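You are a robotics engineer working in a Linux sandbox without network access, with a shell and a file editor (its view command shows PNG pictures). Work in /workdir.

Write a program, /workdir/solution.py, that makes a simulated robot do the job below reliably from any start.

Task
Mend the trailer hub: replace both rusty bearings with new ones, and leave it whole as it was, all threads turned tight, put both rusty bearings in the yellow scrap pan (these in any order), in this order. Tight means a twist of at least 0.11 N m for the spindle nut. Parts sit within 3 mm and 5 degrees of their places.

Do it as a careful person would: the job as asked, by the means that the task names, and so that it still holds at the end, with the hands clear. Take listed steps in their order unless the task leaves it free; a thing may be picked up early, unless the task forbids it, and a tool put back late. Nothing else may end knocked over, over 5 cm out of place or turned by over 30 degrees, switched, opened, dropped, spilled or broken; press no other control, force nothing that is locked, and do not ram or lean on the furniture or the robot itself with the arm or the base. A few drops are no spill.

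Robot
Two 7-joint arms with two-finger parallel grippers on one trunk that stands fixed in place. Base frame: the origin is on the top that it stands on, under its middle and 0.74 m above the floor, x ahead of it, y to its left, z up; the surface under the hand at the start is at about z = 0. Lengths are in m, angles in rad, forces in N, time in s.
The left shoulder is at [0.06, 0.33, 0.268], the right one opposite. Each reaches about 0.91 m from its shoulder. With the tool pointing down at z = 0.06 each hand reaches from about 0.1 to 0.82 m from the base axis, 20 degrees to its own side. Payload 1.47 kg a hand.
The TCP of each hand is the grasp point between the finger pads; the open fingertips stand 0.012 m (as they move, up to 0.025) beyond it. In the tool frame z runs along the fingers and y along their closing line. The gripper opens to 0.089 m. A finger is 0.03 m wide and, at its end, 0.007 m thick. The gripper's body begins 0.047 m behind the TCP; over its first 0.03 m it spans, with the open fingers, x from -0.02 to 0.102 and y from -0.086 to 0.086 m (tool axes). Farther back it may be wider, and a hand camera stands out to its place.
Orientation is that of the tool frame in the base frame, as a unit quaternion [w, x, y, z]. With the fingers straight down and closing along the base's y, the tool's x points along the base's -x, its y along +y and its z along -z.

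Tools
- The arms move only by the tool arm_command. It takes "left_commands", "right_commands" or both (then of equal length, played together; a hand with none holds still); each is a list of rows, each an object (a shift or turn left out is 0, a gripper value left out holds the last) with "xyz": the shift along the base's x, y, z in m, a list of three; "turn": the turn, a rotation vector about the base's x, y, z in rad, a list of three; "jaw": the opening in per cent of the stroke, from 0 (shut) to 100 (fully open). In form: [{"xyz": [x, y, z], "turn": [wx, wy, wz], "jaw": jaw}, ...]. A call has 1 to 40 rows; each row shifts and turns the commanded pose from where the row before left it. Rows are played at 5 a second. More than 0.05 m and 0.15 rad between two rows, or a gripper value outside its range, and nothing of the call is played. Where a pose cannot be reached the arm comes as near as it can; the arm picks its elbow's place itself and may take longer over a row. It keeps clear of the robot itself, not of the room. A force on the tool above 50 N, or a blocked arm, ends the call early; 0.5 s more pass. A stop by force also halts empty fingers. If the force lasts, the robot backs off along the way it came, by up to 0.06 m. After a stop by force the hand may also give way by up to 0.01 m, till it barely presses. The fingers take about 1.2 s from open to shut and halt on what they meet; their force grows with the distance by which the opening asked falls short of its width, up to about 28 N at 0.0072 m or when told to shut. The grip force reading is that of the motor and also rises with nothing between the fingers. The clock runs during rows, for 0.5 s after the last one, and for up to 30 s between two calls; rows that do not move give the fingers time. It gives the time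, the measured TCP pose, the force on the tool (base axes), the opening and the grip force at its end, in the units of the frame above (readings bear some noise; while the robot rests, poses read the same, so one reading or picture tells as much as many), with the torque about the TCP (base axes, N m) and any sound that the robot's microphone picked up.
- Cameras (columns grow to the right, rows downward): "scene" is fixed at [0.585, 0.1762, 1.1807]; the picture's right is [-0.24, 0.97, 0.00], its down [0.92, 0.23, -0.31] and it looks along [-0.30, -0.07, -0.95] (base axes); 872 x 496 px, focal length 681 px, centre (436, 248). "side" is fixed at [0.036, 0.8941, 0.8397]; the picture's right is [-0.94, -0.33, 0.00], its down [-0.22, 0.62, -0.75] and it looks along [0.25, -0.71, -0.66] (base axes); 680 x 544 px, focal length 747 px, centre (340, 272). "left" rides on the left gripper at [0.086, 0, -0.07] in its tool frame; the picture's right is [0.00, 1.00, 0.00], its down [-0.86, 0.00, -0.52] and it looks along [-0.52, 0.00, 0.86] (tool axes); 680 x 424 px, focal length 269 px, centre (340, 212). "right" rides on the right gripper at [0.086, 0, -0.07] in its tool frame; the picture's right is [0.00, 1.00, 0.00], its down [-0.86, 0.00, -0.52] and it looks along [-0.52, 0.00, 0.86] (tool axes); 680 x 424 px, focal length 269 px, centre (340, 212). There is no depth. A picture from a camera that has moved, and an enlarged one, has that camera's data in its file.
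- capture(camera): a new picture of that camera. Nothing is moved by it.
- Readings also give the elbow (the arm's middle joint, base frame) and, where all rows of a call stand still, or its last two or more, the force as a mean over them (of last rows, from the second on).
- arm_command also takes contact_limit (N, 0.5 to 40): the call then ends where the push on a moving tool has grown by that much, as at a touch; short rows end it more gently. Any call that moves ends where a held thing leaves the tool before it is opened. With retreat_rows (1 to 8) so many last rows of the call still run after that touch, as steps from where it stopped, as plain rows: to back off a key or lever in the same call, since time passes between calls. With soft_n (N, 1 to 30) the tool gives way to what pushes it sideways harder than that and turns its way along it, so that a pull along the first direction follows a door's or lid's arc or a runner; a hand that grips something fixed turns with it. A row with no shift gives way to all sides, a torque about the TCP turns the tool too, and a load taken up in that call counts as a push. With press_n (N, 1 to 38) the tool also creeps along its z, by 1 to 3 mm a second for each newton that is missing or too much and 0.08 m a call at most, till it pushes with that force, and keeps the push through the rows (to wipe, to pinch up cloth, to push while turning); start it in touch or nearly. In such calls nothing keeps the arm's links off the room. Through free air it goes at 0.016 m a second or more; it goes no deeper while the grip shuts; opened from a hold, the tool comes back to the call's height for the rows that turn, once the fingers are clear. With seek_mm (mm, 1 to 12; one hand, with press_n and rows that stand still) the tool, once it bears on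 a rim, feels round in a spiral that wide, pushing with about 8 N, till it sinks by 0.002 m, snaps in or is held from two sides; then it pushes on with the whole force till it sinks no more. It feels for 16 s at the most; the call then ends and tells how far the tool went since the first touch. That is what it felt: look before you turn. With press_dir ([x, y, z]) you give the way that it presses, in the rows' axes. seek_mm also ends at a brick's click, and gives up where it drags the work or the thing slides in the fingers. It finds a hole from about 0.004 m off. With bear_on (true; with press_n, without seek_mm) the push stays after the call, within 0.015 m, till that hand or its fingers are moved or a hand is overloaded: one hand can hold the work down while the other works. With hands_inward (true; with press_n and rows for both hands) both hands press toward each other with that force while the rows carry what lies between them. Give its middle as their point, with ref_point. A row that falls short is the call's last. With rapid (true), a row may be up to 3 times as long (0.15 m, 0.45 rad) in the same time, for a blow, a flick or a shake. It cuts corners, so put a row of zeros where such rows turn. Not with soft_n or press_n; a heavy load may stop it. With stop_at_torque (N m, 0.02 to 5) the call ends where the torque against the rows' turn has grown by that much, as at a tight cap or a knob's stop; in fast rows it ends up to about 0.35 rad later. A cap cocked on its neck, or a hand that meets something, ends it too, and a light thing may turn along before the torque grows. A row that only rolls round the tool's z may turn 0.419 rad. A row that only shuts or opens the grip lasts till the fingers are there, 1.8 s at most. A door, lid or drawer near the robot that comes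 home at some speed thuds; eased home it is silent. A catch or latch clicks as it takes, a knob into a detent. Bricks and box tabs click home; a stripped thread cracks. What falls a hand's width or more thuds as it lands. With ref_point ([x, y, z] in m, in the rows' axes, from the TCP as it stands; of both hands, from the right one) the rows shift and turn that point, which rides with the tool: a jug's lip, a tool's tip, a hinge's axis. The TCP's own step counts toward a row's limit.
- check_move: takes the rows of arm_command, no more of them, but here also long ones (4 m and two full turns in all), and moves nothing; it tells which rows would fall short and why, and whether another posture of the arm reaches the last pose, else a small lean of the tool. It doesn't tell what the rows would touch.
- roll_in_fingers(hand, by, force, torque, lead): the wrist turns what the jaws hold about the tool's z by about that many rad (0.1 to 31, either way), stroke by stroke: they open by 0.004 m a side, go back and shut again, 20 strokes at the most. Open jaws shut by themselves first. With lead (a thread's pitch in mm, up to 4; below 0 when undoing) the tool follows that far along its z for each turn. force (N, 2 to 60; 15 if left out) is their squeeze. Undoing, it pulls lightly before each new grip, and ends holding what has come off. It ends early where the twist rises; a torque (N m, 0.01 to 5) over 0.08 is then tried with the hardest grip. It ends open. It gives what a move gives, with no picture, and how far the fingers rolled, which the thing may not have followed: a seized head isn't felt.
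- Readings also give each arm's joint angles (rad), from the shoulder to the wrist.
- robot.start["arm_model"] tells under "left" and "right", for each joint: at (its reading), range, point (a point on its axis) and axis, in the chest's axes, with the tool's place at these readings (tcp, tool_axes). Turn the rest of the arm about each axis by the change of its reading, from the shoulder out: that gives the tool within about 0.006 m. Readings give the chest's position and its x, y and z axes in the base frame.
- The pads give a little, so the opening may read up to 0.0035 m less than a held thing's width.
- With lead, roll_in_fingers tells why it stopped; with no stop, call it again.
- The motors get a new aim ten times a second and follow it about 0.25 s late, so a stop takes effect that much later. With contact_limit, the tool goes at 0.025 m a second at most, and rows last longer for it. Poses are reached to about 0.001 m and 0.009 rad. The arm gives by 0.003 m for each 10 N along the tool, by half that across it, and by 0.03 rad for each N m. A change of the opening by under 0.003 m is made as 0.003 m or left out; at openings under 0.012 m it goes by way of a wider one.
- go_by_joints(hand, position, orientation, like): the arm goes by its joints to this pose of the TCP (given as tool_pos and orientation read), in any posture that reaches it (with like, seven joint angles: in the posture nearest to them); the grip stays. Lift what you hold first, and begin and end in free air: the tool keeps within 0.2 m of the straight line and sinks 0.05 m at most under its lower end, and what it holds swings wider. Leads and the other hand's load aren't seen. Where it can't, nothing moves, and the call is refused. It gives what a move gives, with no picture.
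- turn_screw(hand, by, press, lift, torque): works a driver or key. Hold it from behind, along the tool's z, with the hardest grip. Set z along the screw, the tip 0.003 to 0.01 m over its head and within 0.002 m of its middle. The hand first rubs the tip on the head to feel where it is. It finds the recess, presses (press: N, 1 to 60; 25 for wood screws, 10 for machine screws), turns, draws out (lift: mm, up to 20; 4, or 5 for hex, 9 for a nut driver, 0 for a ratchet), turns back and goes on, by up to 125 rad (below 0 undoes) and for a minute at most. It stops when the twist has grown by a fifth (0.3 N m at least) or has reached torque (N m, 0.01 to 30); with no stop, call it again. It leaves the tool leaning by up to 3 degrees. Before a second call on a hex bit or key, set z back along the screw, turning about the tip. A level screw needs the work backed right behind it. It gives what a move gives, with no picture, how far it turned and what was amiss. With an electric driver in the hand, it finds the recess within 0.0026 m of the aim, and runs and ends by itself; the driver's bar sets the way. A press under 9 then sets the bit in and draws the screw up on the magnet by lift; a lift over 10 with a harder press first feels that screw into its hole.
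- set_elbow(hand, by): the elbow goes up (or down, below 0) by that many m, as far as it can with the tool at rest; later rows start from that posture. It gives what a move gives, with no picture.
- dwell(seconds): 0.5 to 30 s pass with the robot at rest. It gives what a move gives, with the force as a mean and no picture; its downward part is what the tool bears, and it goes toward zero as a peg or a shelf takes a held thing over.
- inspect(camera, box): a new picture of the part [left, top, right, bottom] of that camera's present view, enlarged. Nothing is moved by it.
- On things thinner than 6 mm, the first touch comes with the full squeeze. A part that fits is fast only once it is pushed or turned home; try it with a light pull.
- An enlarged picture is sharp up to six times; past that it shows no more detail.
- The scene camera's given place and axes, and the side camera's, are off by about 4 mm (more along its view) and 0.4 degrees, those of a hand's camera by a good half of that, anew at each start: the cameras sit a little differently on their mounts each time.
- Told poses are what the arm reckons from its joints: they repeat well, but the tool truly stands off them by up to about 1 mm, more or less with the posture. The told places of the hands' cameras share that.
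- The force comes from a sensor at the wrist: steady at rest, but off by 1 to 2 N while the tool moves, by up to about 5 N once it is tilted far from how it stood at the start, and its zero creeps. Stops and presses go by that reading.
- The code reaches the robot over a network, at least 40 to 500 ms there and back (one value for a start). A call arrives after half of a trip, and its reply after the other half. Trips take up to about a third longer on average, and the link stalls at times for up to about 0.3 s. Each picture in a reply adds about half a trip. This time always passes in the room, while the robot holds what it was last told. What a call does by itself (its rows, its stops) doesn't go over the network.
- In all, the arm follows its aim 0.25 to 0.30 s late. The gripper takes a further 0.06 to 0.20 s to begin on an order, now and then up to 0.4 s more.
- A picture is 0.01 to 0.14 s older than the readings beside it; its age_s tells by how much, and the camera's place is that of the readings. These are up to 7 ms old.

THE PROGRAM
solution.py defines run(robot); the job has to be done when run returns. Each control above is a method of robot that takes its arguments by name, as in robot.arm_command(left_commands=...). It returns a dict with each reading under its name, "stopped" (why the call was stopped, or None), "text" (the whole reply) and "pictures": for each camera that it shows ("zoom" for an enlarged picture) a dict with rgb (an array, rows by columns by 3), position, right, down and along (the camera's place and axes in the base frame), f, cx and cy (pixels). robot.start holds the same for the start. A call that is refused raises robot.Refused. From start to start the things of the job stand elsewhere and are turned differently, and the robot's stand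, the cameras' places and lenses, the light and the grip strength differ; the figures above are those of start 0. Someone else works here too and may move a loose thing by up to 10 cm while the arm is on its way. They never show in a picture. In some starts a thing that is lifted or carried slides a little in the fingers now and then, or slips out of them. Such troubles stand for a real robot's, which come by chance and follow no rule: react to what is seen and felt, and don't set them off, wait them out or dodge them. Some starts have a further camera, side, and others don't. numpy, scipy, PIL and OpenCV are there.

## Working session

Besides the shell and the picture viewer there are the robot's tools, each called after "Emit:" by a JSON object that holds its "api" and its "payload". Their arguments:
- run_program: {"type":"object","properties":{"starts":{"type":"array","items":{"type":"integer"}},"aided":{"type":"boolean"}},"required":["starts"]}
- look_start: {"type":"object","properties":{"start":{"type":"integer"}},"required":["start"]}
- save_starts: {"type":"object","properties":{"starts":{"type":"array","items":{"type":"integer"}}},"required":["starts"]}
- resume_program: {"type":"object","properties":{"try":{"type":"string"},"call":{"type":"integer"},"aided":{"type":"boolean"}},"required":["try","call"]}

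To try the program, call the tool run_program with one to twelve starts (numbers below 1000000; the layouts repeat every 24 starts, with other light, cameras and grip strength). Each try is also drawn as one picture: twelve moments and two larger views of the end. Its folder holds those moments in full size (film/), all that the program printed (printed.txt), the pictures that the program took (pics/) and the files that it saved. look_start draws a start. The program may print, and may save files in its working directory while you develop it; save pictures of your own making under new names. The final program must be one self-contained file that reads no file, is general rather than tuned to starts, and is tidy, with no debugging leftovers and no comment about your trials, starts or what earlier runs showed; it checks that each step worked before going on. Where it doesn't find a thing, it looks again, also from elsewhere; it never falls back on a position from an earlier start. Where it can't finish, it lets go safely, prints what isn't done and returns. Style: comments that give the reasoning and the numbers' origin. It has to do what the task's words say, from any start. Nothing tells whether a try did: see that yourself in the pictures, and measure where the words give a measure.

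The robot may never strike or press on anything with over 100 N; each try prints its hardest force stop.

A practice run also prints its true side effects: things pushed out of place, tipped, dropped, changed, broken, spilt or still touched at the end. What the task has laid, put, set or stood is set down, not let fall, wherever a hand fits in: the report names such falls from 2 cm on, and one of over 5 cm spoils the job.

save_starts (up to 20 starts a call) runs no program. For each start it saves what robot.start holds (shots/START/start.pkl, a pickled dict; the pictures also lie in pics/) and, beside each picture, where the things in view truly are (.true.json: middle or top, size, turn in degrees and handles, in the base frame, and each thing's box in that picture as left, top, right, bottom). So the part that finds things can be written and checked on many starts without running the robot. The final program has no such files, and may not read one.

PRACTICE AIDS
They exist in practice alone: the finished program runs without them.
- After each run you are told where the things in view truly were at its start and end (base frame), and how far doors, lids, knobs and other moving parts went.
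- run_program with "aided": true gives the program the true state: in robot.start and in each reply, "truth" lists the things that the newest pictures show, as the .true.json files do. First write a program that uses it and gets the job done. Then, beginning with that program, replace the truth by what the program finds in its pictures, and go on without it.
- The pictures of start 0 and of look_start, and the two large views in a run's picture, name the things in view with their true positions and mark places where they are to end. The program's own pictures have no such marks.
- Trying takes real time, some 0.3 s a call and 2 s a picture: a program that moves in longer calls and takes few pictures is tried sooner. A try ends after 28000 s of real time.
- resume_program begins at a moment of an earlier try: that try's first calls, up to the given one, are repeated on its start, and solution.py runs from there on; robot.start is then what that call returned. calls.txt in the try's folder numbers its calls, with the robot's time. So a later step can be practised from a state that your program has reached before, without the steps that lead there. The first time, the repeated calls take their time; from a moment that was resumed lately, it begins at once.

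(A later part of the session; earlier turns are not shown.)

```bash
cd /workdir/dev; cat p5_search.py p6_bench.py
```

```text
# ---------------------------------------------------------------- searching

def find_fixture(views, shape, paint, painted, reach, yaws):
    """Find a thing that stands flat on the table by its colour, then by its outline; None if it does not show.

    painted: points of it, in its own frame, that have the colour. reach: how far their middle may be from a patch's.
    """
    painted = thinned(painted, 200)
    middle, step = painted.mean(axis=0), reach / 12
    shifts = square_grid(reach, step)
    best, best_score = None, 0.25
    for view in views:
        for patch in view.patches(paint, middle[2], np.prod(np.ptp(painted[:, :2], axis=0)) / 6):
            tries = []
            for yaw in yaws:
                pose = level_pose(patch - turn(yaw * UP) @ middle, yaw)
                scores = scan(view, shape, pose, shifts, 0.7 * step)
                tries.append((scores.max(), pose.moved(shifts[np.argmax(scores)])))
            for _, pose in sorted(tries, key=lambda t: -t[0])[:2]:
                pose = fit([view], shape, pose, [step, step, 0, 0, 0, yaws[1] - yaws[0]], windows=(step / MM, 3, 1.5))
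                score = match([view], shape, pose, slack=1.5 * MM) * view.share_of(paint, pose.to_world(painted))
                if score > best_score and on_table(pose.p):
                    best, best_score = pose, score
    return best


class Relief:
    """The height of whatever stands on the table, in cells of 2 mm."""

    CELL, CORNER, SIZE = 2 * MM, np.array([-0.3, -1.0]), np.array([650, 1000])

    def __init__(self, bodies, margin=0.0):
        self.heights = np.zeros(self.SIZE, np.float32)
        for shape, pose in bodies:
            points = pose.to_world(shape.surface)
            np.maximum.at(self.heights, self.cells(points), points[:, 2].astype(np.float32))
        size = 2 * int(round(margin / self.CELL)) + 1
        self.heights = cv2.dilate(self.heights, cv2.getStructuringElement(cv2.MORPH_ELLIPSE, (size, size)))

    def cells(self, points):
        return tuple(np.clip(((points[:, :2] - self.CORNER) / self.CELL).astype(int), 0, self.SIZE - 1).T)

    def under(self, points):
        return self.heights[self.cells(points)]

    def room(self, points):
        """How far the points are, in the level, from anything that stands."""
        return self.CELL * cv2.distanceTransform(np.uint8(self.heights == 0), cv2.DIST_L2, 5)[self.cells(points)]

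    def gap(self, points):
        """How far the points could sink before the first of them touches."""
        return float((points[:, 2] - self.under(points)).min())


def attitudes(part):
    """The ways in which a part may have come to lie: flat, on an edge or on its side, and upside down if that shows."""
    tilts = (0, 0.4, 0.8, 1.2, np.pi / 2) + (() if part.reversible else (2.2, 2.7, np.pi))
    for tilt in tilts:
        headings = np.arange(0, 2 * np.pi, np.pi / 6) if 0 < tilt < np.pi else [0.0]
        spins = np.arange(0, part.period, np.pi / 12 if len(headings) == 1 else np.pi / 6) if part.period else [0.0]
        for heading_, spin in itertools.product(headings, spins):
            yield turn(heading_ * UP) @ turn([0, tilt, 0]) @ turn(spin * UP)


def sightings(view, part, middle, ground, others):
    """Where a picture of the table around a point may show a part, as (score, pose), the best first."""
    spots = middle * [1, 1, 0] + square_grid(0.18, 2.5 * MM)
    spots[:, 2] = ground.under(spots)
    spots = spots[view.shows(spots) & on_table(spots)]
    if not len(spots):
        return []
    # Most of the table is bare, so only the spots with most edges around them are tried.
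    spots = spots[np.argsort(-view.cornered(spots + part.shape.top * UP, part.shape.radius, others))[:1500]]
    tries = []
    for tile in np.unique(np.floor(spots[:, :2] / 0.12), axis=0):
        near = spots[np.all(np.floor(spots[:, :2] / 0.12) == tile, axis=1)]
        for R in attitudes(part):
            pose = Pose(near.mean(axis=0) - (part.shape.surface @ R[2]).min() * UP, R)
            scores = scan(view, part.shape, pose, near - near.mean(axis=0), 1.2 * MM)
            tries.append((scores.max(), pose.moved(near[np.argmax(scores)] - near.mean(axis=0))))
    found = []
    for _, pose in sorted(tries, key=lambda t: -t[0]):
        if len(found) < 8 and sum(np.linalg.norm(pose.p - other.p) < 0.02 for _, other in found) < 3:
            pose = fit([view], part.shape, pose, part.spread(3 * MM, 1 * MM, 0.2 if pose.tilt else 0.02),
                       windows=(2, 1.2, 0.7), axes=pose.R)
            found.append((match([view], part.shape, pose, slack=0.5 * MM), pose))
    return sorted(found, key=lambda t: -t[0])


def loose_match(views, shape, pose, others):
    """The match of an outline that may give a little in each view: the told poses are off by 1 mm, each its own way."""
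    nearest = [fit([view], shape, pose, [1 * MM] * 3 + [0.01] * 3, others, (1.2, 0.8, 0.4)) for view in views]
    return min(match([view], shape, near, others, 0.4 * MM) for view, near in zip(views, nearest))


def support(shape, pose, others):
    """How far a shape is from resting on the table or on other bodies; below 0 it is sunk into them."""
    points = pose.to_world(thinned(shape.surface, 1500))
    return min([points[:, 2].min()] + [other.distance(place.to_local(points)).min() for other, place in others])


def closest_match(views, part, point, others):
    """The pose near a point in which a part best matches some close views, as (score, pose)."""
    step = max(2.5 * MM, part.shape.radius / 12)
    shifts = np.vstack([square_grid(10 * step, step) + z * UP for z in np.arange(-6, 7) * step])
    tries = []
    for R in attitudes(part):
        scores = sum(scan(view, part.shape, Pose(point, R), shifts, 0.6 * step) for view in views)
        tries.append((scores.max(), Pose(point + shifts[np.argmax(scores)], R)))
    found, tilts = [], []
    for rank, (_, pose) in enumerate(sorted(tries, key=lambda t: -t[0])):
        # The best of every tilt is followed up too: a cap upside down looks much like one that stands.
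        if rank < 6 or round(pose.tilt, 1) not in tilts:
            tilts.append(round(pose.tilt, 1))
            for windows in ((1.2 * step / MM, 2, 1.2), (1.2, 0.8)):
                pose = fit(views, part.shape, pose, part.spread(step, step, 0.2), others, windows, pose.R)
            # Heights are seen to some 2 mm. Beyond that, what floats or is sunk loses 0.06 of its score for each mm.
            doubt = 60 * max(abs(min(support(part.shape, pose, others), 6 * MM)) - 2 * MM, 0)
            found.append((loose_match(views, part.shape, pose, others) - doubt, pose))
    return max(found, key=lambda t: t[0])


def seating(view, part, stand, others):
    """How a part best matches on the spindle, by its height in its lead-in and its turn, as (score, pose)."""
    heights = np.arange(0, part.lead_in + 0.1 * MM, 0.5 * MM)[:, None] * UP
    tries = []
    for spin in np.linspace(-0.5, 0.5, 31) * part.period if part.period else [0.0]:
        pose = level_pose(stand.p + part.seat * UP, part.pose.yaw + spin)
        scores = scan(view, part.shape, pose.moved(heights[-1]), heights - heights[-1], 0.5 * MM, others)
        tries.append((scores.max(), pose.moved(heights[np.argmax(scores)])))
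    pose = max(tries, key=lambda t: t[0])[1]
    # The stand may have slid a little, so the score is that of the outline pulled sideways onto the edges.
    near = fit([view], part.shape, pose, [0.5 * MM, 0.5 * MM, 0, 0, 0, 0], others, windows=(0.8, 0.4))
    return match([view], part.shape, near, others, 0.5 * MM), pose


# ---------------------------------------------------------------- what stands where

class Part:
    """A piece of the hub.

    width: across its gripped faces. seat: the height of its middle on the spindle. lead_in: how far above
    its seat it first bears, when it is put on. All in mm.
    grip: how the fingers hold it on the spindle, as grip_pose takes it.
    period: the turn about its axis after which it looks the same, 0 if it is round.
    """

    def __init__(self, name, shape, width, seat, grip, lead_in=0, period=0.0, reversible=True):
        self.name, self.shape, self.grip, self.period, self.reversible = name, shape, grip, period, reversible
        self.width, self.seat, self.lead_in = width * MM, seat * MM, lead_in * MM
        self.opening = self.width + 15 * MM
        self.pose = None

    @property
    def body(self):
        return self.shape, self.pose

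    def spread(self, across, up, tilt):
        """How far a pose may be off, along and about the part's own axes, as fit takes it."""
        return [across, across, up, tilt, tilt, 0.1 if self.period else 0]

    def right_way_up(self, pose):
        return pose @ Pose(R=turn([np.pi, 0, 0])) if self.reversible and pose.axis[2] < 0 else pose

    def grip_pose(self, pose, yaw, lean, along, back):
        """The tool around the part, whose middle is along mm beside that of the pads and back mm behind their tips."""
        R = tool_axes(yaw, lean)
        return Pose(pose.p - R @ [along * MM, 0, tip_reach(self.width) - back * MM], R)

    def uprighting(self, hold):
        """The tool's lean that stands the held part up as far as the wrist allows, and the tilt that is left."""
        lean = np.arctan2(hold.axis[0], -hold.axis[2])
        lean = 0.2 + wrap(lean - 0.2, np.pi if self.reversible else 2 * np.pi)
        return np.clip(lean, -0.4, 0.8), abs(lean - np.clip(lean, -0.4, 0.8))

    def grip_yaws(self, pose):
        """The tool's yaws at which the pads lie against the part's sides."""
        if pose.tilt > 0.1:
            return np.arctan2(pose.axis[1], pose.axis[0]) + np.array([0, np.pi])
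        return pose.yaw + np.arange(0, 2 * np.pi - 0.01, self.period or np.pi / 12)


def hub_parts(kind):
    """The hub's parts from the lowest up, with "rusty" or "new" bearings.

    The fingertips stop 1.5 mm or more above what the part sits on. The spindle stands too high over the inner
    bearing for the palm, so that one is held with the corners of the pads and the hand leant aside by 45 degrees.
    """
    return [Part(f"{kind} inner bearing", BEARING, 41, 76, (0.78, -8, 3)),
            Part("spacer", SPACER, 32, 102, (0, 0, 3)),
            Part("hub body", HUB, 58.7, 100, (0, 0, 2), period=np.pi / 2, reversible=False),
            Part(f"{kind} outer bearing", BEARING, 41, 128, (0, 0, -1.5)),
            Part("washer", WASHER, 36, 140, (0, 0, 1.3)),
            Part("spindle nut", NUT, 30, 151, (0, 0, 5), lead_in=8, period=np.pi / 3),
            Part("dust cap", CAP, 58.7, 144, (0, 0, 10), lead_in=3, reversible=False)]


class Bench:
    """What the robot knows of the table."""

    def __init__(self):
        self.fixtures = {}    # the poses of PLATE, BOARD, PAN and LEAFLET; the spindle stands on the plate's middle
        self.stack = []       # the parts on the spindle, from the lowest up
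        self.loose = []       # the parts that lie around
        self.lost = []        # the parts that have to be looked for; any other is in a hand
        self.blocked = []     # places where a hand has met something unknown

    @property
    def stand(self):
        return Pose(self.fixtures[PLATE].p * [1, 1, 0])

    def move_stand(self, point):
        for pose in [self.fixtures[PLATE]] + [part.pose for part in self.stack]:
            pose.p[:2] = point[:2]

    def move_pan(self, pose):
        for part in filter(self.in_pan, self.loose):
            part.pose = pose @ self.fixtures[PAN].inverse() @ part.pose
        self.fixtures[PAN] = pose

    def assembly(self):
        return Group([(SPINDLE, Pose())] + [(part.shape, self.stand.inverse() @ part.pose) for part in self.stack])

    def bodies(self, *without):
        """All (shape, pose) bodies, but for the parts and fixtures named."""
        spindle = [(SPINDLE, self.stand)] if PLATE in self.fixtures and SPINDLE not in without else []
        return (spindle + [(shape, pose) for shape, pose in self.fixtures.items() if shape not in without]
                + [part.body for part in self.stack + self.loose if part not in without])

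    def relief(self, margin, *without):
        """The relief with a margin around everything, and 15 mm more around the leaflet, seen from afar only."""
        relief = Relief(self.bodies(LEAFLET, *without), margin)
        if LEAFLET in self.fixtures:
            leaflet = Relief([(LEAFLET, self.fixtures[LEAFLET])], margin + 15 * MM)
            relief.heights = np.maximum(relief.heights, leaflet.heights)
        return relief

    def ground(self):
        """What a falling part can come to lie on."""
        return Relief(self.bodies(LEAFLET))

    def tallest(self):
        """How high any part may stand on the board, a lost one on its edge; the pan is lower."""
        return max([0.04] + [part.pose.p[2] + part.shape.top for part in self.loose]
                   + [MAT.high[2] + 2 * part.shape.radius for part in self.lost])

    def forget(self, part):
        for parts in (self.stack, self.loose, self.lost):
            if part in parts:
                parts.remove(part)

    def lose(self, part):
        self.forget(part)
        self.lost.append(part)

    def found(self, part, pose, among):
        self.forget(part)
        part.pose = pose
        among.append(part)

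    def parking_places(self, part, reserved=()):
        """Places on the board where a part stands level with room for the fingers, as (cost, point).

        reserved: circles (point, radius) to keep free.
        """
        footing = part.shape.profile[part.shape.profile[:, 1] == part.shape.foot, 0].max() + 6 * MM
        local = square_grid(0.34, 0.02)
        on_mat = MAT.covers(local, -footing)
        level = on_mat | PLANK.covers(local, -footing - 8 * MM) & ~MAT.covers(local, footing)
        local[:, 2] = np.where(on_mat, MAT.high[2], PLANK.high[2])
        points = self.fixtures[BOARD].to_world(local[level])
        room = Relief(self.bodies(part, BOARD)).room(points)
        for point, radius in [*reserved, *[(point, 0.06) for point in self.blocked]]:
            room = np.minimum(room, np.linalg.norm((points - point)[:, :2], axis=1) - radius)
        # An open finger takes 20 mm beside the part; the rest is to spare.
        return [(100 * max(0.03 - r, 0), p) for r, p in zip(room - part.shape.radius, points) if r > 0.012]

    def pan_places(self):
        """Two places side by side in the pan, as (cost, point), less any that is taken."""
        points = self.fixtures[PAN].to_world([(0, y, PAN_FLOOR.high[2]) for y in (-0.03, 0.03)])
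        return [(0, p) for p in points if all(np.linalg.norm(p - part.pose.p) > 0.047 for part in self.loose)]

    def on_stand(self, part):
        return PLATE.covers(self.fixtures[PLATE].to_local(part.pose.p), part.shape.radius)

    def in_pan(self, part):
        return part in self.loose and PAN_FLOOR.covers(self.fixtures[PAN].to_local(part.pose.p))
```

```bash
cd /workdir/dev; cat p7_look.py dbg.py drop.py
```

```text
# ---------------------------------------------------------------- moving about and looking

# The hands stay out of these boxes (low, high): all that lies beyond the table's far edge, and the space over its
# far left, where a wall cabinet juts out from 0.5 m up.
FURNITURE = [((0.72, -2, -1), (2, 2, 2)), ((0.55, 0.25, 0.46), (2, 0.65, 2))]


class Surveyor:
    """Moves the arms, one at a time, and keeps the bench up to date by looking."""

    def __init__(self, robot):
        self.robot, self.bench = robot, Bench()
        self.arms = [Arm(robot, "left"), Arm(robot, "right")]
        self.scene = View(robot.start["pictures"]["scene"], Mount(4 * MM, 0.007))
        self.fitter = None    # the arm that works on the hub

    def route(self, arm, goal):
        """Poses to a goal: straight up, in one hump over whatever is in the way, and straight down.

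        Any loose part may have been moved, so the hump clears the tallest of them everywhere.
        """
        relief, cloud, poses = self.bench.relief(15 * MM), arm.cloud(), arm.path(goal)
        relief.heights = np.maximum(relief.heights, self.bench.tallest())
        clearance = (20 if arm.held else 30) * MM
        least = [pose.p[2] + max(clearance - relief.gap(pose.to_world(cloud)), 0) for pose in poses]
        least = maximum_filter1d(least, 3)
        heights = np.minimum(np.maximum.accumulate(least), np.maximum.accumulate(least[::-1])[::-1])
        return [pose.raised(z - pose.p[2]) for pose, z in zip(poses, heights)] + [goal]

    def travel(self, arm, goal):
        """Follow the route, halting at its corners, which the lagging arm would cut, and feeling the way down."""
        poses = self.route(arm, goal)
        rows = rows_through([arm.pose, poses[0]], 15 * MM) + STILL + rows_through(poses[:-1], 25 * MM) + STILL
        if arm.play(rows) or poses[-2].p[2] > goal.p[2] + 1 * MM and arm.shift(goal.p - arm.pose.p, contact_limit=8):
            self.bench.blocked.append(arm.pose.p)
            raise Trouble(f"the {arm.name} hand met something on its way")

    def may_go(self, arm, goal):
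        poses, cloud = self.route(arm, goal), thinned(arm.cloud(), 1500)
        points = np.vstack([pose.to_world(cloud) for pose in poses])
        return all(box_distance(points, *box).min() > 0 for box in FURNITURE) and arm.can_follow(poses)

    def park(self, *arms):
        """Take arms out to their sides, clear of the work and of the fixed camera's view, in their plain posture."""
        for arm in arms:
            rest = Pose([0.38, 0.6 * arm.side, 0.4], tool_axes(np.pi))
            if np.linalg.norm(arm.pose.p - rest.p) > 0.02:
                with contextlib.suppress(OutOfReach):
                    self.travel(arm, rest)
            if arm.contorted or np.linalg.norm(arm.pose.p - rest.p) > 0.02:
                # By its joints the hand swings up to 0.2 m wide, so that is done beside the table, with room all round.
                beside = Pose([0.1, 0.68 * arm.side, 0.4], tool_axes(-1.7 * arm.side))
                with contextlib.suppress(OutOfReach):
                    self.travel(arm, beside)
                arm.go_by_joints(beside)
                self.travel(arm, rest)

    def make_ready(self, arm):
        """Park the other arm, and straighten this one if it is empty."""
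        self.park(*[other for other in self.arms if other is not arm])
        if arm.contorted and not arm.held:
            self.park(arm)

    def go(self, arm, goal):
        self.make_ready(arm)
        self.travel(arm, goal)

    def nearest_arm(self, point):
        return min(self.arms, key=lambda arm: np.linalg.norm(point[:2] - arm.foot))

    def choose(self, arms, options, fits=lambda tool: True):
        """The (arm, tool) that costs least, among options (cost, tool) that fit and are in reach; None if none is."""
        ranked = []
        for arm in arms:
            # Changing arms takes a while, so one that is parked has to be clearly the better one.
            parked = abs(arm.pose.p[1]) > 0.55 and arm.pose.p[2] > 0.35
            costed = sorted(((cost + arm.strain(tool) + 0.5 * parked, tool) for cost, tool in options),
                            key=lambda option: option[0])
            fitting = list(itertools.islice((option for option in costed if fits(option[1])), 30))
            # Neighbours in the ranking are much alike, so after the best few only every fourth is tried.
            ranked += [(fitting[0][0], arm, fitting[:3] + fitting[5::4])] if fitting else []
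        for _, arm, fitting in sorted(ranked, key=lambda entry: entry[0]):
            self.make_ready(arm)
            for cost, tool in fitting:
                if self.may_go(arm, tool):
                    log("  CHOSE", arm.name, tool.p, "yaw", round(heading(tool), 2), "tilt", round(np.pi - tool.tilt, 2), "cost", round(cost, 2))  #DBG
                    return arm, tool
        return None

    def look_at(self, point, size, arms, distance=0.08, besides=None):
        """Bring a hand's camera to a point and take a picture, as (arm, view); besides is a view to differ from."""
        relief, cloud, bodies = self.bench.relief(15 * MM), hand_points(Arm.STROKE), self.bench.bodies()
        options = []
        # The camera looks in under the hand, so in a tight spot the hand can stand back by some 50 mm.
        for yaw, lean, back in itertools.product(np.arange(12) * np.pi / 6, (0, 0.4, -0.3), (0, 0.05)):
            tool = Pose(point + tool_axes(yaw, lean) @ [back, 0, -distance - back / 2], tool_axes(yaw, lean))
            lift = max(30 * MM - relief.gap(tool.to_world(cloud)), 0)
            eye = tool.raised(lift).to_world(Arm.EYE)
            hidden = not unhidden(point[None] + 12 * MM * UP, eye, bodies)[0]
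            if besides is None or unit(eye - point) @ unit(besides.camera().p - point) < np.cos(0.65):
                options.append((20 * lift + 10 * back + 3 * hidden, tool.raised(lift)))
        choice = self.choose(arms, options)
        if choice is None:
            raise OutOfReach("no hand gets a view of a place")
        self.go(*choice)
        return choice[0], choice[0].look(point, size)

    def overviews(self):
        """Sets of wide pictures of the table, each set from other places."""
        for x, y, z in ((0.40, 0.22, 0.42), (0.34, 0.08, 0.45), (0.42, 0.36, 0.45)):
            views = []
            for arm in self.arms:
                self.go(arm, Pose([x, y * arm.side, z], tool_axes(np.pi, 0.25)))
                views.append(arm.look())
            yield views
            self.park(*self.arms)
            yield [View(self.robot.capture(camera="scene")["pictures"]["scene"], self.scene.mount)]

    def find_fixtures(self, *wanted):
        """Find fixtures anywhere on the table, to some 7 mm. Only the leaflet may be missing."""
        capped = Group([(PLATE, Pose()), (SPINDLE, Pose()), (HUB, Pose(0.1 * UP)), (CAP, Pose(0.144 * UP))])
        signs = {PLATE: (capped, RED, ring_edge(0.02, 0.169)[:, :3], 0.03, np.arange(0, np.pi, 0.17)),
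                 PAN: (PAN, YELLOW, PAN_FLOOR.surface, 0.03, np.arange(0, np.pi, 0.17)),
                 BOARD: (BOARD, DARK, MAT.surface, 0.06, np.arange(0, np.pi, 0.035)),
                 LEAFLET: (LEAFLET, PALE, LEAFLET.surface, 0.12, np.arange(-1, 1, 0.07))}
        missing = list(wanted)
        for views in self.overviews():
            for fixture in list(missing):
                pose = find_fixture(views, *signs[fixture])
                if pose is not None:
                    log("FIXTURE", [k for k, v in globals().items() if v is fixture][0], pose.p, round(pose.yaw, 3))  #DBG
                    if fixture is PAN and PAN in self.bench.fixtures:
                        self.bench.move_pan(pose)
                    self.bench.fixtures[fixture] = pose
                    missing.remove(fixture)
            if not missing:
                return
        if missing != [LEAFLET]:
            raise Trouble("the stand, the board or the pan is not to be seen")

    def calibrate(self, arm, shape, pose, point, size):
        """Find how a hand's camera truly sits, and with it a shape's pose, by looking at the shape from three sides."""
        views = []
        for yaw in arm.unwound(point) + np.array([-1.5, 0, 1.5]):
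            tool = Pose(point + 0.08 * UP, tool_axes(yaw))
            self.go(arm, tool.raised(max(30 * MM - self.bench.relief(15 * MM).gap(tool.to_world(arm.cloud())), 0)))
            views.append(arm.look(point, size))
        pose = best_shift(views, shape, pose, 20 * MM, slack=2.5 * MM)
        before = arm.mount.error, arm.mount.covariance
        pose = fit(views, shape, pose, [5 * MM, 5 * MM, 0.3 * MM, 0.002, 0.002, 0.1],
                   windows=(4, 2.5, 1.5, 0.8, 0.4, 0.2), calibrate=True)
        log("CALIBRATED", arm.name, pose.p * 1000, round(pose.yaw, 3), arm.mount.error * 1000, match(views, shape, pose, slack=0.5 * MM))  #DBG
        if match(views, shape, pose, slack=0.5 * MM) < 0.2:
            arm.mount.error, arm.mount.covariance = before
            raise Trouble(f"the {arm.name} camera does not show what the wide pictures showed")
        return pose

    def survey(self, parts):
        """Find the stand, the board, the pan and the leaflet, and calibrate both hands' cameras."""
        bench = self.bench
        self.park(*self.arms)
        self.find_fixtures(PLATE, BOARD, PAN, LEAFLET)
        if bench.fixtures[BOARD].to_local(bench.stand.p)[1] < 0:
            bench.fixtures[BOARD] = bench.fixtures[BOARD].moved(by=np.pi * UP)
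        for part in parts:
            part.pose = level_pose(bench.stand.p + part.seat * UP, bench.fixtures[PLATE].yaw)
        bench.stack = list(parts)
        self.fitter = self.nearest_arm(bench.stand.p)
        for arm in sorted(self.arms, key=lambda arm: arm is self.fitter):
            if arm is self.fitter:
                pose = self.calibrate(arm, bench.assembly(), bench.stand, bench.stand.p + 0.135 * UP, 0.11)
                bench.move_stand(pose.p)
            else:
                board = bench.fixtures[BOARD]
                pose = self.calibrate(arm, BOARD, board, board.to_world([0, MAT.low[1], MAT.high[2]]), np.inf)
                bench.fixtures[BOARD] = level_pose(pose.p * [1, 1, 0], pose.yaw)

    def locate_stand(self, part):
        """Look at the stand from above, for the work on a part. If that is lost, it may have dropped onto the spindle."""
        bench, arm = self.bench, self.fitter
        top = max([SPINDLE.top] + [fitted.pose.p[2] + fitted.shape.top for fitted in bench.stack])
        if part in bench.lost:
            top += part.shape.top - part.shape.foot
        self.go(arm, Pose(bench.stand.p + (top + 0.045) * UP, tool_axes(arm.unwound(bench.stand.p))))
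        view = arm.look(bench.stand.p + 0.125 * UP, 0.1)
        if part in bench.lost:
            score, pose = seating(view, part, bench.stand, bench.bodies())
            log("ON SPINDLE?", part.name, score)  #DBG
            if score > 0.4:
                bench.found(part, pose, bench.stack)
        self.measure_stand(view)
        return view

    def measure_stand(self, view):
        """Measure where the spindle is, as the stand slides under some 5 N, and how the parts sit on it."""
        bench = self.bench
        bench.move_stand(best_shift([view], bench.assembly(), bench.stand, 10 * MM).p)
        for _ in range(2):
            pose = fit([view], bench.assembly(), bench.stand, [2 * MM, 2 * MM, 0.3 * MM, 0.003, 0.003, 0])
            bench.move_stand(pose.to_world(0.14 * UP))
            for part in bench.stack:
                if part.period or part.lead_in:
                    score, pose = seating(view, part, bench.stand, bench.bodies(part))
                    part.pose = pose if score > 0.25 else part.pose
        log("STAND", bench.stand.p[:2] * 1000, round(match([view], bench.assembly(), bench.stand), 2), [(p.name, round(p.pose.p[2] * 1000, 1), round(p.pose.yaw, 2), round(match([view], *p.body, bench.bodies(p), 0.5 * MM), 2)) for p in bench.stack[-1:]])  #DBG
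        if match([view], bench.assembly(), bench.stand) < 0.15:
            raise Trouble("the spindle does not look as it should")

    def sees_pan(self, arm):
        """Look whether the pan is within 15 mm of where it was, and if so measure its pose."""
        pan = self.bench.fixtures[PAN]
        view = self.look_at(pan.p, 0.22, [arm], distance=0.14)[1]
        others = [(arm.held.shape, arm.load)] if arm.held else []
        pose = best_shift([view], PAN, pan, 15 * MM, others, 1.5 * MM)
        pose = fit([view], PAN, pose, [3 * MM, 3 * MM, 0, 0, 0, 0.1], others, windows=(3, 1.5, 0.8))
        log("PAN", pose.p * 1000, round(pose.yaw, 3), match([view], PAN, pose, others, 1 * MM))  #DBG
        if match([view], PAN, pose, others, 1 * MM) < 0.3:
            return False
        self.bench.move_pan(pose)
        return True

    def scene_view(self, point, size):
        self.park(*self.arms)
        reply = self.robot.inspect(camera="scene", box=self.scene.box_around(point, size))
        return View(reply["pictures"]["zoom"], self.scene.mount)

    def review(self):
        """Check by the fixed camera, which is off by up to 15 mm, that no loose part has been moved."""
        bench, moved = self.bench, []
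        for part in bench.loose:
            view = self.scene_view(part.pose.p, 0.2)
            pose = best_shift([view], part.shape, part.pose, 20 * MM, slack=1 * MM)
            log("REVIEW", part.name, (pose.p - part.pose.p) * 1000, round(match([view], part.shape, pose, slack=0.8 * MM), 2))  #DBG
            if match([view], part.shape, pose, slack=0.8 * MM) < 0.3:
                moved.append(part)
        for part in moved:
            bench.lose(part)
        for part in moved:
            self.search(part)
        bench.blocked.clear()

    def confirm(self, arm, part):
        """Look from where the hand is whether a loose part lies where it should, and correct its pose."""
        view, others = arm.look(part.pose.p, 2 * part.shape.radius + 0.03), self.bench.bodies(part)
        pose = best_shift([view], part.shape, part.pose, 10 * MM, others)
        pose = fit([view], part.shape, pose, [2 * MM, 2 * MM, 0.3 * MM, 0, 0, 0.1 if part.period else 0], others)
        score = match([view], part.shape, pose, others, 0.5 * MM)
        log("CONFIRM", part.name, pose.p * 1000, (pose.p - part.pose.p) * 1000, round(score, 2))  #DBG
        if score < 0.3:
            self.bench.lose(part)
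            raise Trouble(f"the {part.name} is not where it was")
        part.pose = pose

    def examine(self, part, point):
        """Look at a place from two sides, and tell whether a part lies there; if so it is known from then on."""
        bench, size, distance = self.bench, 2 * part.shape.radius + 0.06, part.shape.radius + 0.06
        views = [self.look_at(point, size, self.arms, distance)[1]]
        views.append(self.look_at(point, size, self.arms, distance, besides=views[0])[1])
        score, pose = closest_match(views, part, point, bench.bodies())
        pose = part.right_way_up(pose)
        rust = np.mean([view.share_of(RED, pose.to_world(ring_edge(17 * MM, 9 * MM)[:, :3])) for view in views])
        log("EXAMINED", part.name, point * 1000, pose.p * 1000, "tilt", round(pose.tilt, 3), "score", round(score, 2), "rust", round(rust, 2))  #DBG
        if score < 0.35 or any(np.linalg.norm(pose.p - other.pose.p) < 0.02 for other in bench.loose):
            return False
        if part.shape is BEARING and (rust > 0.3) != part.name.startswith("rusty"):
            return False
        # The lowest step on the table, the mat's edge, tilts a part by 0.05 rad; less than that is the fit's noise.
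        bench.found(part, level_pose(pose.p, pose.yaw) if pose.tilt < 0.04 else pose, bench.loose)
        return True

    def leads(self, part):
        """Points where a part may lie, by pictures of ever farther tiles of the table from where it was last.

        The fixed camera is quick, so the hands' cameras, which also see what is hidden from it, lag by one tile.
        """
        bench = self.bench
        last = (part.pose or bench.fixtures[BOARD]).p * [1, 1, 0]
        if np.linalg.norm(last - bench.stand.p) < 0.03:
            yield bench.stand.p + (SPINDLE.top - 5 * MM) * UP    # it may hang askew on the spindle's tip
        tiles = [tile for tile in last + square_grid(1.2, 0.24) if box_distance(tile[:2], *TABLE) < 0.1]
        looks = sorted(itertools.product(tiles, (False, True)),
                       key=lambda look: np.linalg.norm(look[0] - last) + 0.3 * look[1])
        for tile, by_hand in looks:
            tile = np.r_[np.clip(tile[:2], TABLE[0] + 0.12, TABLE[1] - 0.12), 0.02]
            try:
                view = self.look_at(tile, 0.32, self.arms, 0.25)[1] if by_hand else self.scene_view(tile, 0.32)
            except OutOfReach:
                continue
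            for score, pose in sightings(view, part, tile, bench.ground(), bench.bodies(BOARD, PLATE, PAN)):
                if score > 0.25: log("  SIGHTING", part.name, by_hand, pose.p * 1000, round(pose.tilt, 2), round(score, 2))  #DBG
                if score > (0.3 if by_hand else 0.45):
                    yield pose.p

    def search(self, part):
        """Find a part that is not where it was, or has not been seen yet."""
        self.bench.lose(part)
        known = [other.pose.p for other in self.bench.loose]
        for point in self.leads(part):
            if all(np.linalg.norm(point - other) > 0.015 for other in known):
                with contextlib.suppress(OutOfReach):
                    if self.examine(part, point):
                        return
                known.append(point)
        raise Trouble(f"the {part.name} is not to be found")


import time as _time
np.set_printoptions(precision=3, suppress=True, linewidth=200)
_LOG=open('trace.txt','w'); _SEEN={}
def log(*a): print(*a,file=_LOG,flush=True)
_T0=_time.time()
def trace(arm, reply, rows, options):
    if reply['time']>_TMAX[0]: _TMAX[0]+=300; raise Stuck('time')
    extra=[l[:150] for l in reply['text'].split('\n') if not l.startswith(('left_','right_','time','chest','left joints','right joints'))]
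    d=np.sum([r.get('xyz',[0,0,0]) for r in rows],0)*1000; w=np.sum([r.get('turn',[0,0,0]) for r in rows],0)
    log(f"    t{reply['time']:.0f}/{_time.time()-_T0:.0f} {arm.name[0]} n{len(rows)} d{np.round(d,1)} w{w[2]:.2f} {round(rows[0]['jaw']*.89,1) if 'jaw' in rows[0] else ''} {list(options.values()) or ''} -> {np.round(arm.pose.p*1000,1)} hd{heading(arm.pose):.2f} F{arm.force} T{arm.torque[2]} w{arm.width*1000:.1f} j{np.round(arm.joints,1)}", extra or '')
def spy(robot, cam, names=''):
    if 'truth' not in robot.start: return
    r=robot.capture(camera=cam); T=r.get('truth',[]); T=T['things'] if isinstance(T,dict) else T
    for t in T:
        k=(t['name'],tuple(t.get('centre',t.get('top'))),t.get('yaw'),t.get('tilt'))
        if k not in _SEEN and (not names or any(n in t['name'] for n in names.split())):
            _SEEN[k]=1; log('      TRUTH',*k)

_TMAX=[3600]
_locate=Surveyor.locate_stand
def _locate2(self, part):
    view=_locate(self, part); b=self.bench
    if b.stack and part is b.stack[-1]: log("  PRESENT", part.name, round(seating(view, part, b.stand, b.bodies(part))[0],2))
    elif part in b.loose: log("  ABSENT", part.name, round(seating(view, part, b.stand, b.bodies())[0],2))
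    return view
Surveyor.locate_stand=_locate2

_travel=Surveyor.travel; _DROPS=[0]; _RNG=[None]
def _travel2(self, arm, goal):
    if _RNG[0] is None: _RNG[0]=np.random.default_rng(int(self.scene.rgb.sum())%100000)
    rng=_RNG[0]
    if arm.held and _DROPS[0]<4 and np.linalg.norm(goal.p-arm.pose.p)>0.05 and rng.random()<0.17:
        poses=self.route(arm, goal)
        rows=rows_through([arm.pose, poses[0]], 15*MM)+STILL+rows_through(poses[:-1], 25*MM)
        k=int(rng.integers(1,len(rows)))
        part=arm.held; arm.play(rows[:max(k-2,1)]); arm.held=None
        arm.play([dict(r, jaw=100*part.opening/arm.STROKE) for r in rows[max(k-2,1):k+1]]); arm.held=part
        _DROPS[0]+=1; log("DROP", part.name, arm.load.p*1000)
        raise Slipped("dropped on purpose")
    _travel(self, arm, goal)
Surveyor.travel=_travel2
```

```bash
cd /workdir/dev; sed -n 1,270p p8_job.py
```

```text
# ---------------------------------------------------------------- handling parts

class Handler(Surveyor):
    """Picks parts up and puts them down."""

    def grips(self, part, pose, styles):
        return [part.grip_pose(pose, yaw, *style) for yaw in part.grip_yaws(pose) for style in styles]

    def any_grips(self, part):
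        """Options for gripping a loose part: best a deep grip from which it can be stood upright on the table."""
        options = []
        corners = np.array([(x, 0, tip_reach(part.width)) for x in (-15 * MM, 15 * MM)])
        outline = thinned(part.shape.surface, 600)
        for lean, along, back in itertools.product((0, -0.4, 0.4, 0.78), (0, -6, 6, -11, 11), (12, 9, 6, 3, 1.3)):
            for tool in self.grips(part, part.pose, [(lean, along, back)]):
                hold = tool.inverse() @ part.pose
                final_lean, tilt = part.uprighting(hold)
                up = tool_axes(0, final_lean)[2]
                drop = max((hold.to_world(outline) @ up).min() - (corners @ up).min() + 1 * MM, 0)
                options.append((3 * tilt + 0.08 * (12 - back) + 0.04 * abs(along) + 300 * drop, tool))
        return options

    def room_test(self, part):
        """A test of whether the hand has room around a part, shut on it and open, with 4 mm beside and 1 mm under it."""
        bench = self.bench
        own = [SPINDLE, *bench.stack] if part in bench.stack else []   # the grips on the spindle fit by design
        shut, wide = hand_points(part.width), hand_points(part.opening)
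        around, with_part = bench.relief(4 * MM, part, *own), bench.relief(4 * MM, *own)
        return lambda tool: min(around.gap(tool.to_world(shut)), with_part.gap(tool.to_world(wide))) > 1 * MM

    def hovering(self, tool, part):
        """A pose raised until the fingertips are 8 mm above a part."""
        top = part.pose.to_world(part.shape.surface)[:, 2].max()
        return tool.raised(top + 8 * MM - tool.to_world(hand_points(part.opening))[:, 2].min())

    def take(self, part, arms, options):
        """Grip a part in the best of the ways given, and tell by which arm; None if there is no room or reach."""
        choice = self.choose(arms, options, self.room_test(part))
        if choice is None:
            return None
        arm, tool = choice
        hold = tool.inverse() @ part.pose
        self.go(arm, self.hovering(tool, part).raised(15 * MM))
        arm.set_jaws(part.opening)
        if part in self.bench.loose:
            self.confirm(arm, part)
            tool = part.pose @ hold.inverse()
        self.come_to(arm, self.hovering(tool, part))
        if arm.shift(tool.p - arm.pose.p, 3 * MM, contact_limit=6):
            raise Trouble(f"the fingers met something beside the {part.name}")
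        self.shut_on(arm, part)
        if part in self.bench.loose:
            self.bench.forget(part)
        return arm

    def come_to(self, arm, goal):
        """The last few centimetres to a pose, guarded."""
        if arm.play(rows_through([arm.pose, goal], 5 * MM) + STILL, contact_limit=8):
            raise Trouble(f"the {arm.name} hand met something")
        arm.settle(goal)

    def shut_on(self, arm, part):
        """Shut the fingers, and let the hand follow if the part is not quite between them."""
        arm.zero = arm.rest()
        arm.set_jaws(0)
        arm.rest()
        # The pads give by up to 3.5 mm, and the nut is 4.6 mm wider over its corners.
        if not -4.5 * MM < arm.width - part.width < 5 * MM:
            arm.set_jaws(part.opening)
            raise Trouble(f"the fingers did not shut on the {part.name}")
        arm.ease(arm.zero, (1, 1, 0))
        arm.held, arm.hold = part, arm.pose.inverse() @ part.pose
        arm.hold.p[1] = 0

    def let_go(self, arm):
        part, arm.held = arm.held, None
        arm.set_jaws(part.opening)
        rise = self.hovering(arm.pose, part).p[2] + 15 * MM - arm.pose.p[2]
        if arm.shift(rise * UP, 5 * MM, contact_limit=8):
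            raise Trouble(f"the fingers catch on the {part.name}")

    def set_down(self, arm, places, wanted=lambda pose: True):
        """Stand the held part on the best of some places (cost, point) by touch, and see that it stays there."""
        part = arm.held
        lean = part.uprighting(arm.hold)[0]
        lowest = (arm.cloud() @ tool_axes(0, lean)[2]).min()
        options = []
        for (cost, point), yaw in itertools.product(places, heading(arm.pose) + np.arange(12) * np.pi / 6):
            R = tool_axes(yaw, lean)
            tool = Pose(np.r_[(point - R @ arm.hold.p)[:2], point[2] - lowest], R)
            options.append((cost + np.linalg.norm(tool.p - arm.pose.p) + 0.1 * abs(wrap(yaw - heading(arm.pose))), tool))

        def standing(tool):
            load = tool @ arm.hold
            return level_pose(np.r_[load.p[:2], tool.p[2] + lowest - part.shape.foot], part.right_way_up(load).yaw)

        has_room = self.room_test(part)
        choice = self.choose([arm], options, lambda tool: has_room(tool.raised(1.1 * MM)) and wanted(standing(tool)))
        if choice is None:
            raise Trouble(f"there is no room to put the {part.name} down")
        tool = choice[1]
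        self.go(arm, tool.raised(15 * MM))
        zero = arm.rest()
        if not arm.sink(tool.p[2] - 10 * MM, zero) or arm.pose.p[2] > tool.p[2] + 12 * MM:
            self.bench.blocked.append(arm.pose.p)
            raise Trouble(f"the {part.name} does not come to stand where it should")
        arm.ease(zero + 1.5 * UP)
        self.bench.found(part, standing(Pose(np.r_[arm.pose.p[:2], tool.p[2]], arm.pose.R)), self.bench.loose)
        self.let_go(arm)
        self.confirm(arm, part)

    def parking_places(self, part, taker):
        """Places on the board as (cost, point), best where the taker reaches them easily.

        The hub body needs much room, so its place is kept free while it is still on the spindle.
        """
        reserved = [(point, HUB.radius) for hub in self.bench.stack if hub.shape is HUB and hub is not part
                    for _, point in self.parking_places(hub, self.fitter)[:1]]
        places = [(cost + taker.strain(Pose(point, tool_axes(taker.unwound(point))))
                   + np.linalg.norm(point - self.bench.stand.p), point)
                  for cost, point in self.bench.parking_places(part, reserved)]
        return sorted(places, key=lambda place: place[0])

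    def lay_aside(self, arm, taker, style):
        """Park the held part on the board, where another arm, or the same, can later take it in a given style."""
        part = arm.held
        has_room = self.room_test(part)
        self.set_down(arm, self.parking_places(part, taker), lambda pose: any(
            taker.strain(tool) < 2 and has_room(tool) for tool in self.grips(part, pose, [style])))

    def fetch(self, part, arm, style):
        """Get a loose part into a hand in a given style; one that lies askew or out of reach is first parked anew."""
        if part in self.bench.lost:
            self.search(part)
        for _ in range(4):
            if part.pose.tilt < 0.01 and self.take(part, [arm], [(0, t) for t in self.grips(part, part.pose, [style])]):
                return
            helper = self.take(part, self.arms, self.any_grips(part))
            if helper is None:
                raise Trouble(f"no hand gets at the {part.name}")
            self.lay_aside(helper, arm, style)
        raise Trouble(f"the {part.name} does not come to lie flat")

    def check_hold(self, arm):
        """Measure how the part sits in the fingers: it can slide along the pads, but stays midway between them."""
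        part, pose = arm.held, arm.load
        view = arm.look(pose.p, 2.4 * part.shape.radius + 0.012)
        slides, aside = np.arange(-10, 11) * MM, np.arange(-2, 3) * MM
        shifts = np.array(list(itertools.product(slides, aside, slides))) @ arm.pose.R.T
        pose = pose.moved(shifts[np.argmax(scan(view, part.shape, pose, shifts, 0.6 * MM))])
        pose = fit([view], part.shape, pose, part.spread(2 * MM, 2 * MM, 0), windows=(1.2, 0.8, 0.4, 0.2), axes=pose.R)
        score = match([view], part.shape, pose)
        log("HOLD", part.name, ((arm.pose.inverse() @ pose).p - arm.hold.p) * 1000, round(score, 2), "tilt", round(turn_of(fit([view], part.shape, pose, part.spread(2 * MM, 2 * MM, 0.1), windows=(.8, .4, .2), axes=pose.R).R @ pose.R.T) @ arm.pose.R[:, 1], 3), "at", pose.p * 1000)  #DBG
        spy(self.robot, arm.name)  #DBG
        if score < 0.25:
            raise Trouble(f"the {part.name} has turned in the fingers")
        arm.hold = arm.pose.inverse() @ pose


# ---------------------------------------------------------------- the job

PITCH = 2 * MM / (2 * np.pi)    # the nut's travel per radian
TRIES = 6                       # for each step of the job


class Mechanic(Handler):
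    """Strips the hub, builds it up with the new bearings, and scraps the old ones."""

    def __init__(self, robot):
        super().__init__(robot)
        self.old_stack = hub_parts("rusty")
        self.new_stack = [new if new.shape is BEARING else old for old, new in zip(self.old_stack, hub_parts("new"))]
        self.rusty = [part for part in self.old_stack if part.shape is BEARING]

    def steps(self):
        """The job in its order, as (what is to be done, how)."""
        yield "finding the hub, the board and the pan", lambda: self.survey(self.old_stack)
        for part in self.new_stack:
            if part.shape is BEARING:
                yield f"finding the {part.name}", functools.partial(self.search, part)
        for part in reversed(self.old_stack):
            yield f"taking the {part.name} off", functools.partial(self.strip, part)
        for part in self.new_stack:
            yield f"fitting the {part.name}", functools.partial(self.mount, part)
        for part in self.rusty:
            yield f"putting the {part.name} in the pan", functools.partial(self.scrap, part)
        yield "a last look at the pan, with the hands drawn back", self.finish

    def next_taker(self, part):
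        """Which arm will take a parked part next, and in which style."""
        if part in self.rusty:
            return self.nearest_arm(self.bench.fixtures[PAN].p), (0, 0, 6)
        return self.fitter, part.grip

    def take_on_spindle(self, part):
        if not self.take(part, [self.fitter], [(0, tool) for tool in self.grips(part, part.pose, [part.grip])]):
            raise Trouble(f"the hand does not get at the {part.name}")

    def clear_stand(self):
        """Park what has fallen onto the stand, as far as a hand gets at it for now."""
        for part in filter(self.bench.on_stand, list(self.bench.loose)):
            helper = self.take(part, self.arms, self.any_grips(part))
            if helper:
                self.lay_aside(helper, *self.next_taker(part))

    def strip(self, part):
        bench = self.bench
        if part not in bench.loose:
            self.locate_stand(part)
        if part in bench.lost:
            self.search(part)
        if part in bench.stack:
            self.take_off(self.fitter, part)
        self.clear_stand()

    def take_off(self, arm, part):
        self.take_on_spindle(part)
        if part.shape is CAP:
            self.pull_cap(arm)
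        if part.shape is NUT:
            self.unscrew(arm)
        self.lift_off(arm)
        if part.shape is CAP:
            # The told poses err by up to 1 mm as the wrist rolls, and so does the calibration. What the fingers
            # hold is truly midway between them, which sets the camera right along their closing line.
            self.check_hold(arm)
            arm.mount.error[0] -= arm.hold.p[1]
            arm.hold.p[1] = 0
        self.lay_aside(arm, *self.next_taker(part))

    def lift_off(self, arm):
        """Draw the held part straight up off the spindle, giving way sideways where it rubs."""
        part, start = arm.held, arm.pose.p[2]
        for _ in range(5):
            # The limit leaves room for the heaviest part's weight, the hub body's 4 N.
            if not arm.shift((SPINDLE.top + 8 * MM - part.shape.foot - arm.load.p[2]) * UP, 4 * MM, contact_limit=10):
                self.bench.forget(part)
                return
            arm.rest()
            arm.ease(arm.zero, (1, 1, 0))
        arm.sink(start, arm.zero)
        raise Trouble(f"the {part.name} sticks on the spindle")

    def pull_cap(self, arm):
        """Pull in short steps, so that the force grows by some 4 N at a time, until the cap gives."""
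        start = arm.pose.p[2]
        for _ in range(16):
            pull = (arm.zero - arm.probe(-1.5 * MM))[2]
            log("PULL", round(pull, 1), round((arm.pose.p[2] - start) * 1000, 1))  #DBG
            if pull < 3 and arm.pose.p[2] - start > 4 * MM:
                return
            if pull > 44:
                break
        raise Trouble("the dust cap does not come off")

    def regrip_nut(self, arm, nut, winding, firmly):
        """Take the nut's flats anew with the last joint near an angle, firmly or with 1.5 mm of play like a spanner.

        A firm grip that is 1 mm off the axis drags the stand as it turns, so the free run is made with play.
        """
        def line_up():
            tool = min(self.grips(nut, nut.pose, [nut.grip]), key=lambda tool: abs(arm.winding(tool) - winding))
            arm.play(roll_rows(arm.winding(tool) - arm.winding(arm.pose), 0.35) + STILL)
            arm.settle(tool)

        arm.held = None
        arm.set_jaws(nut.opening)
        line_up()
```

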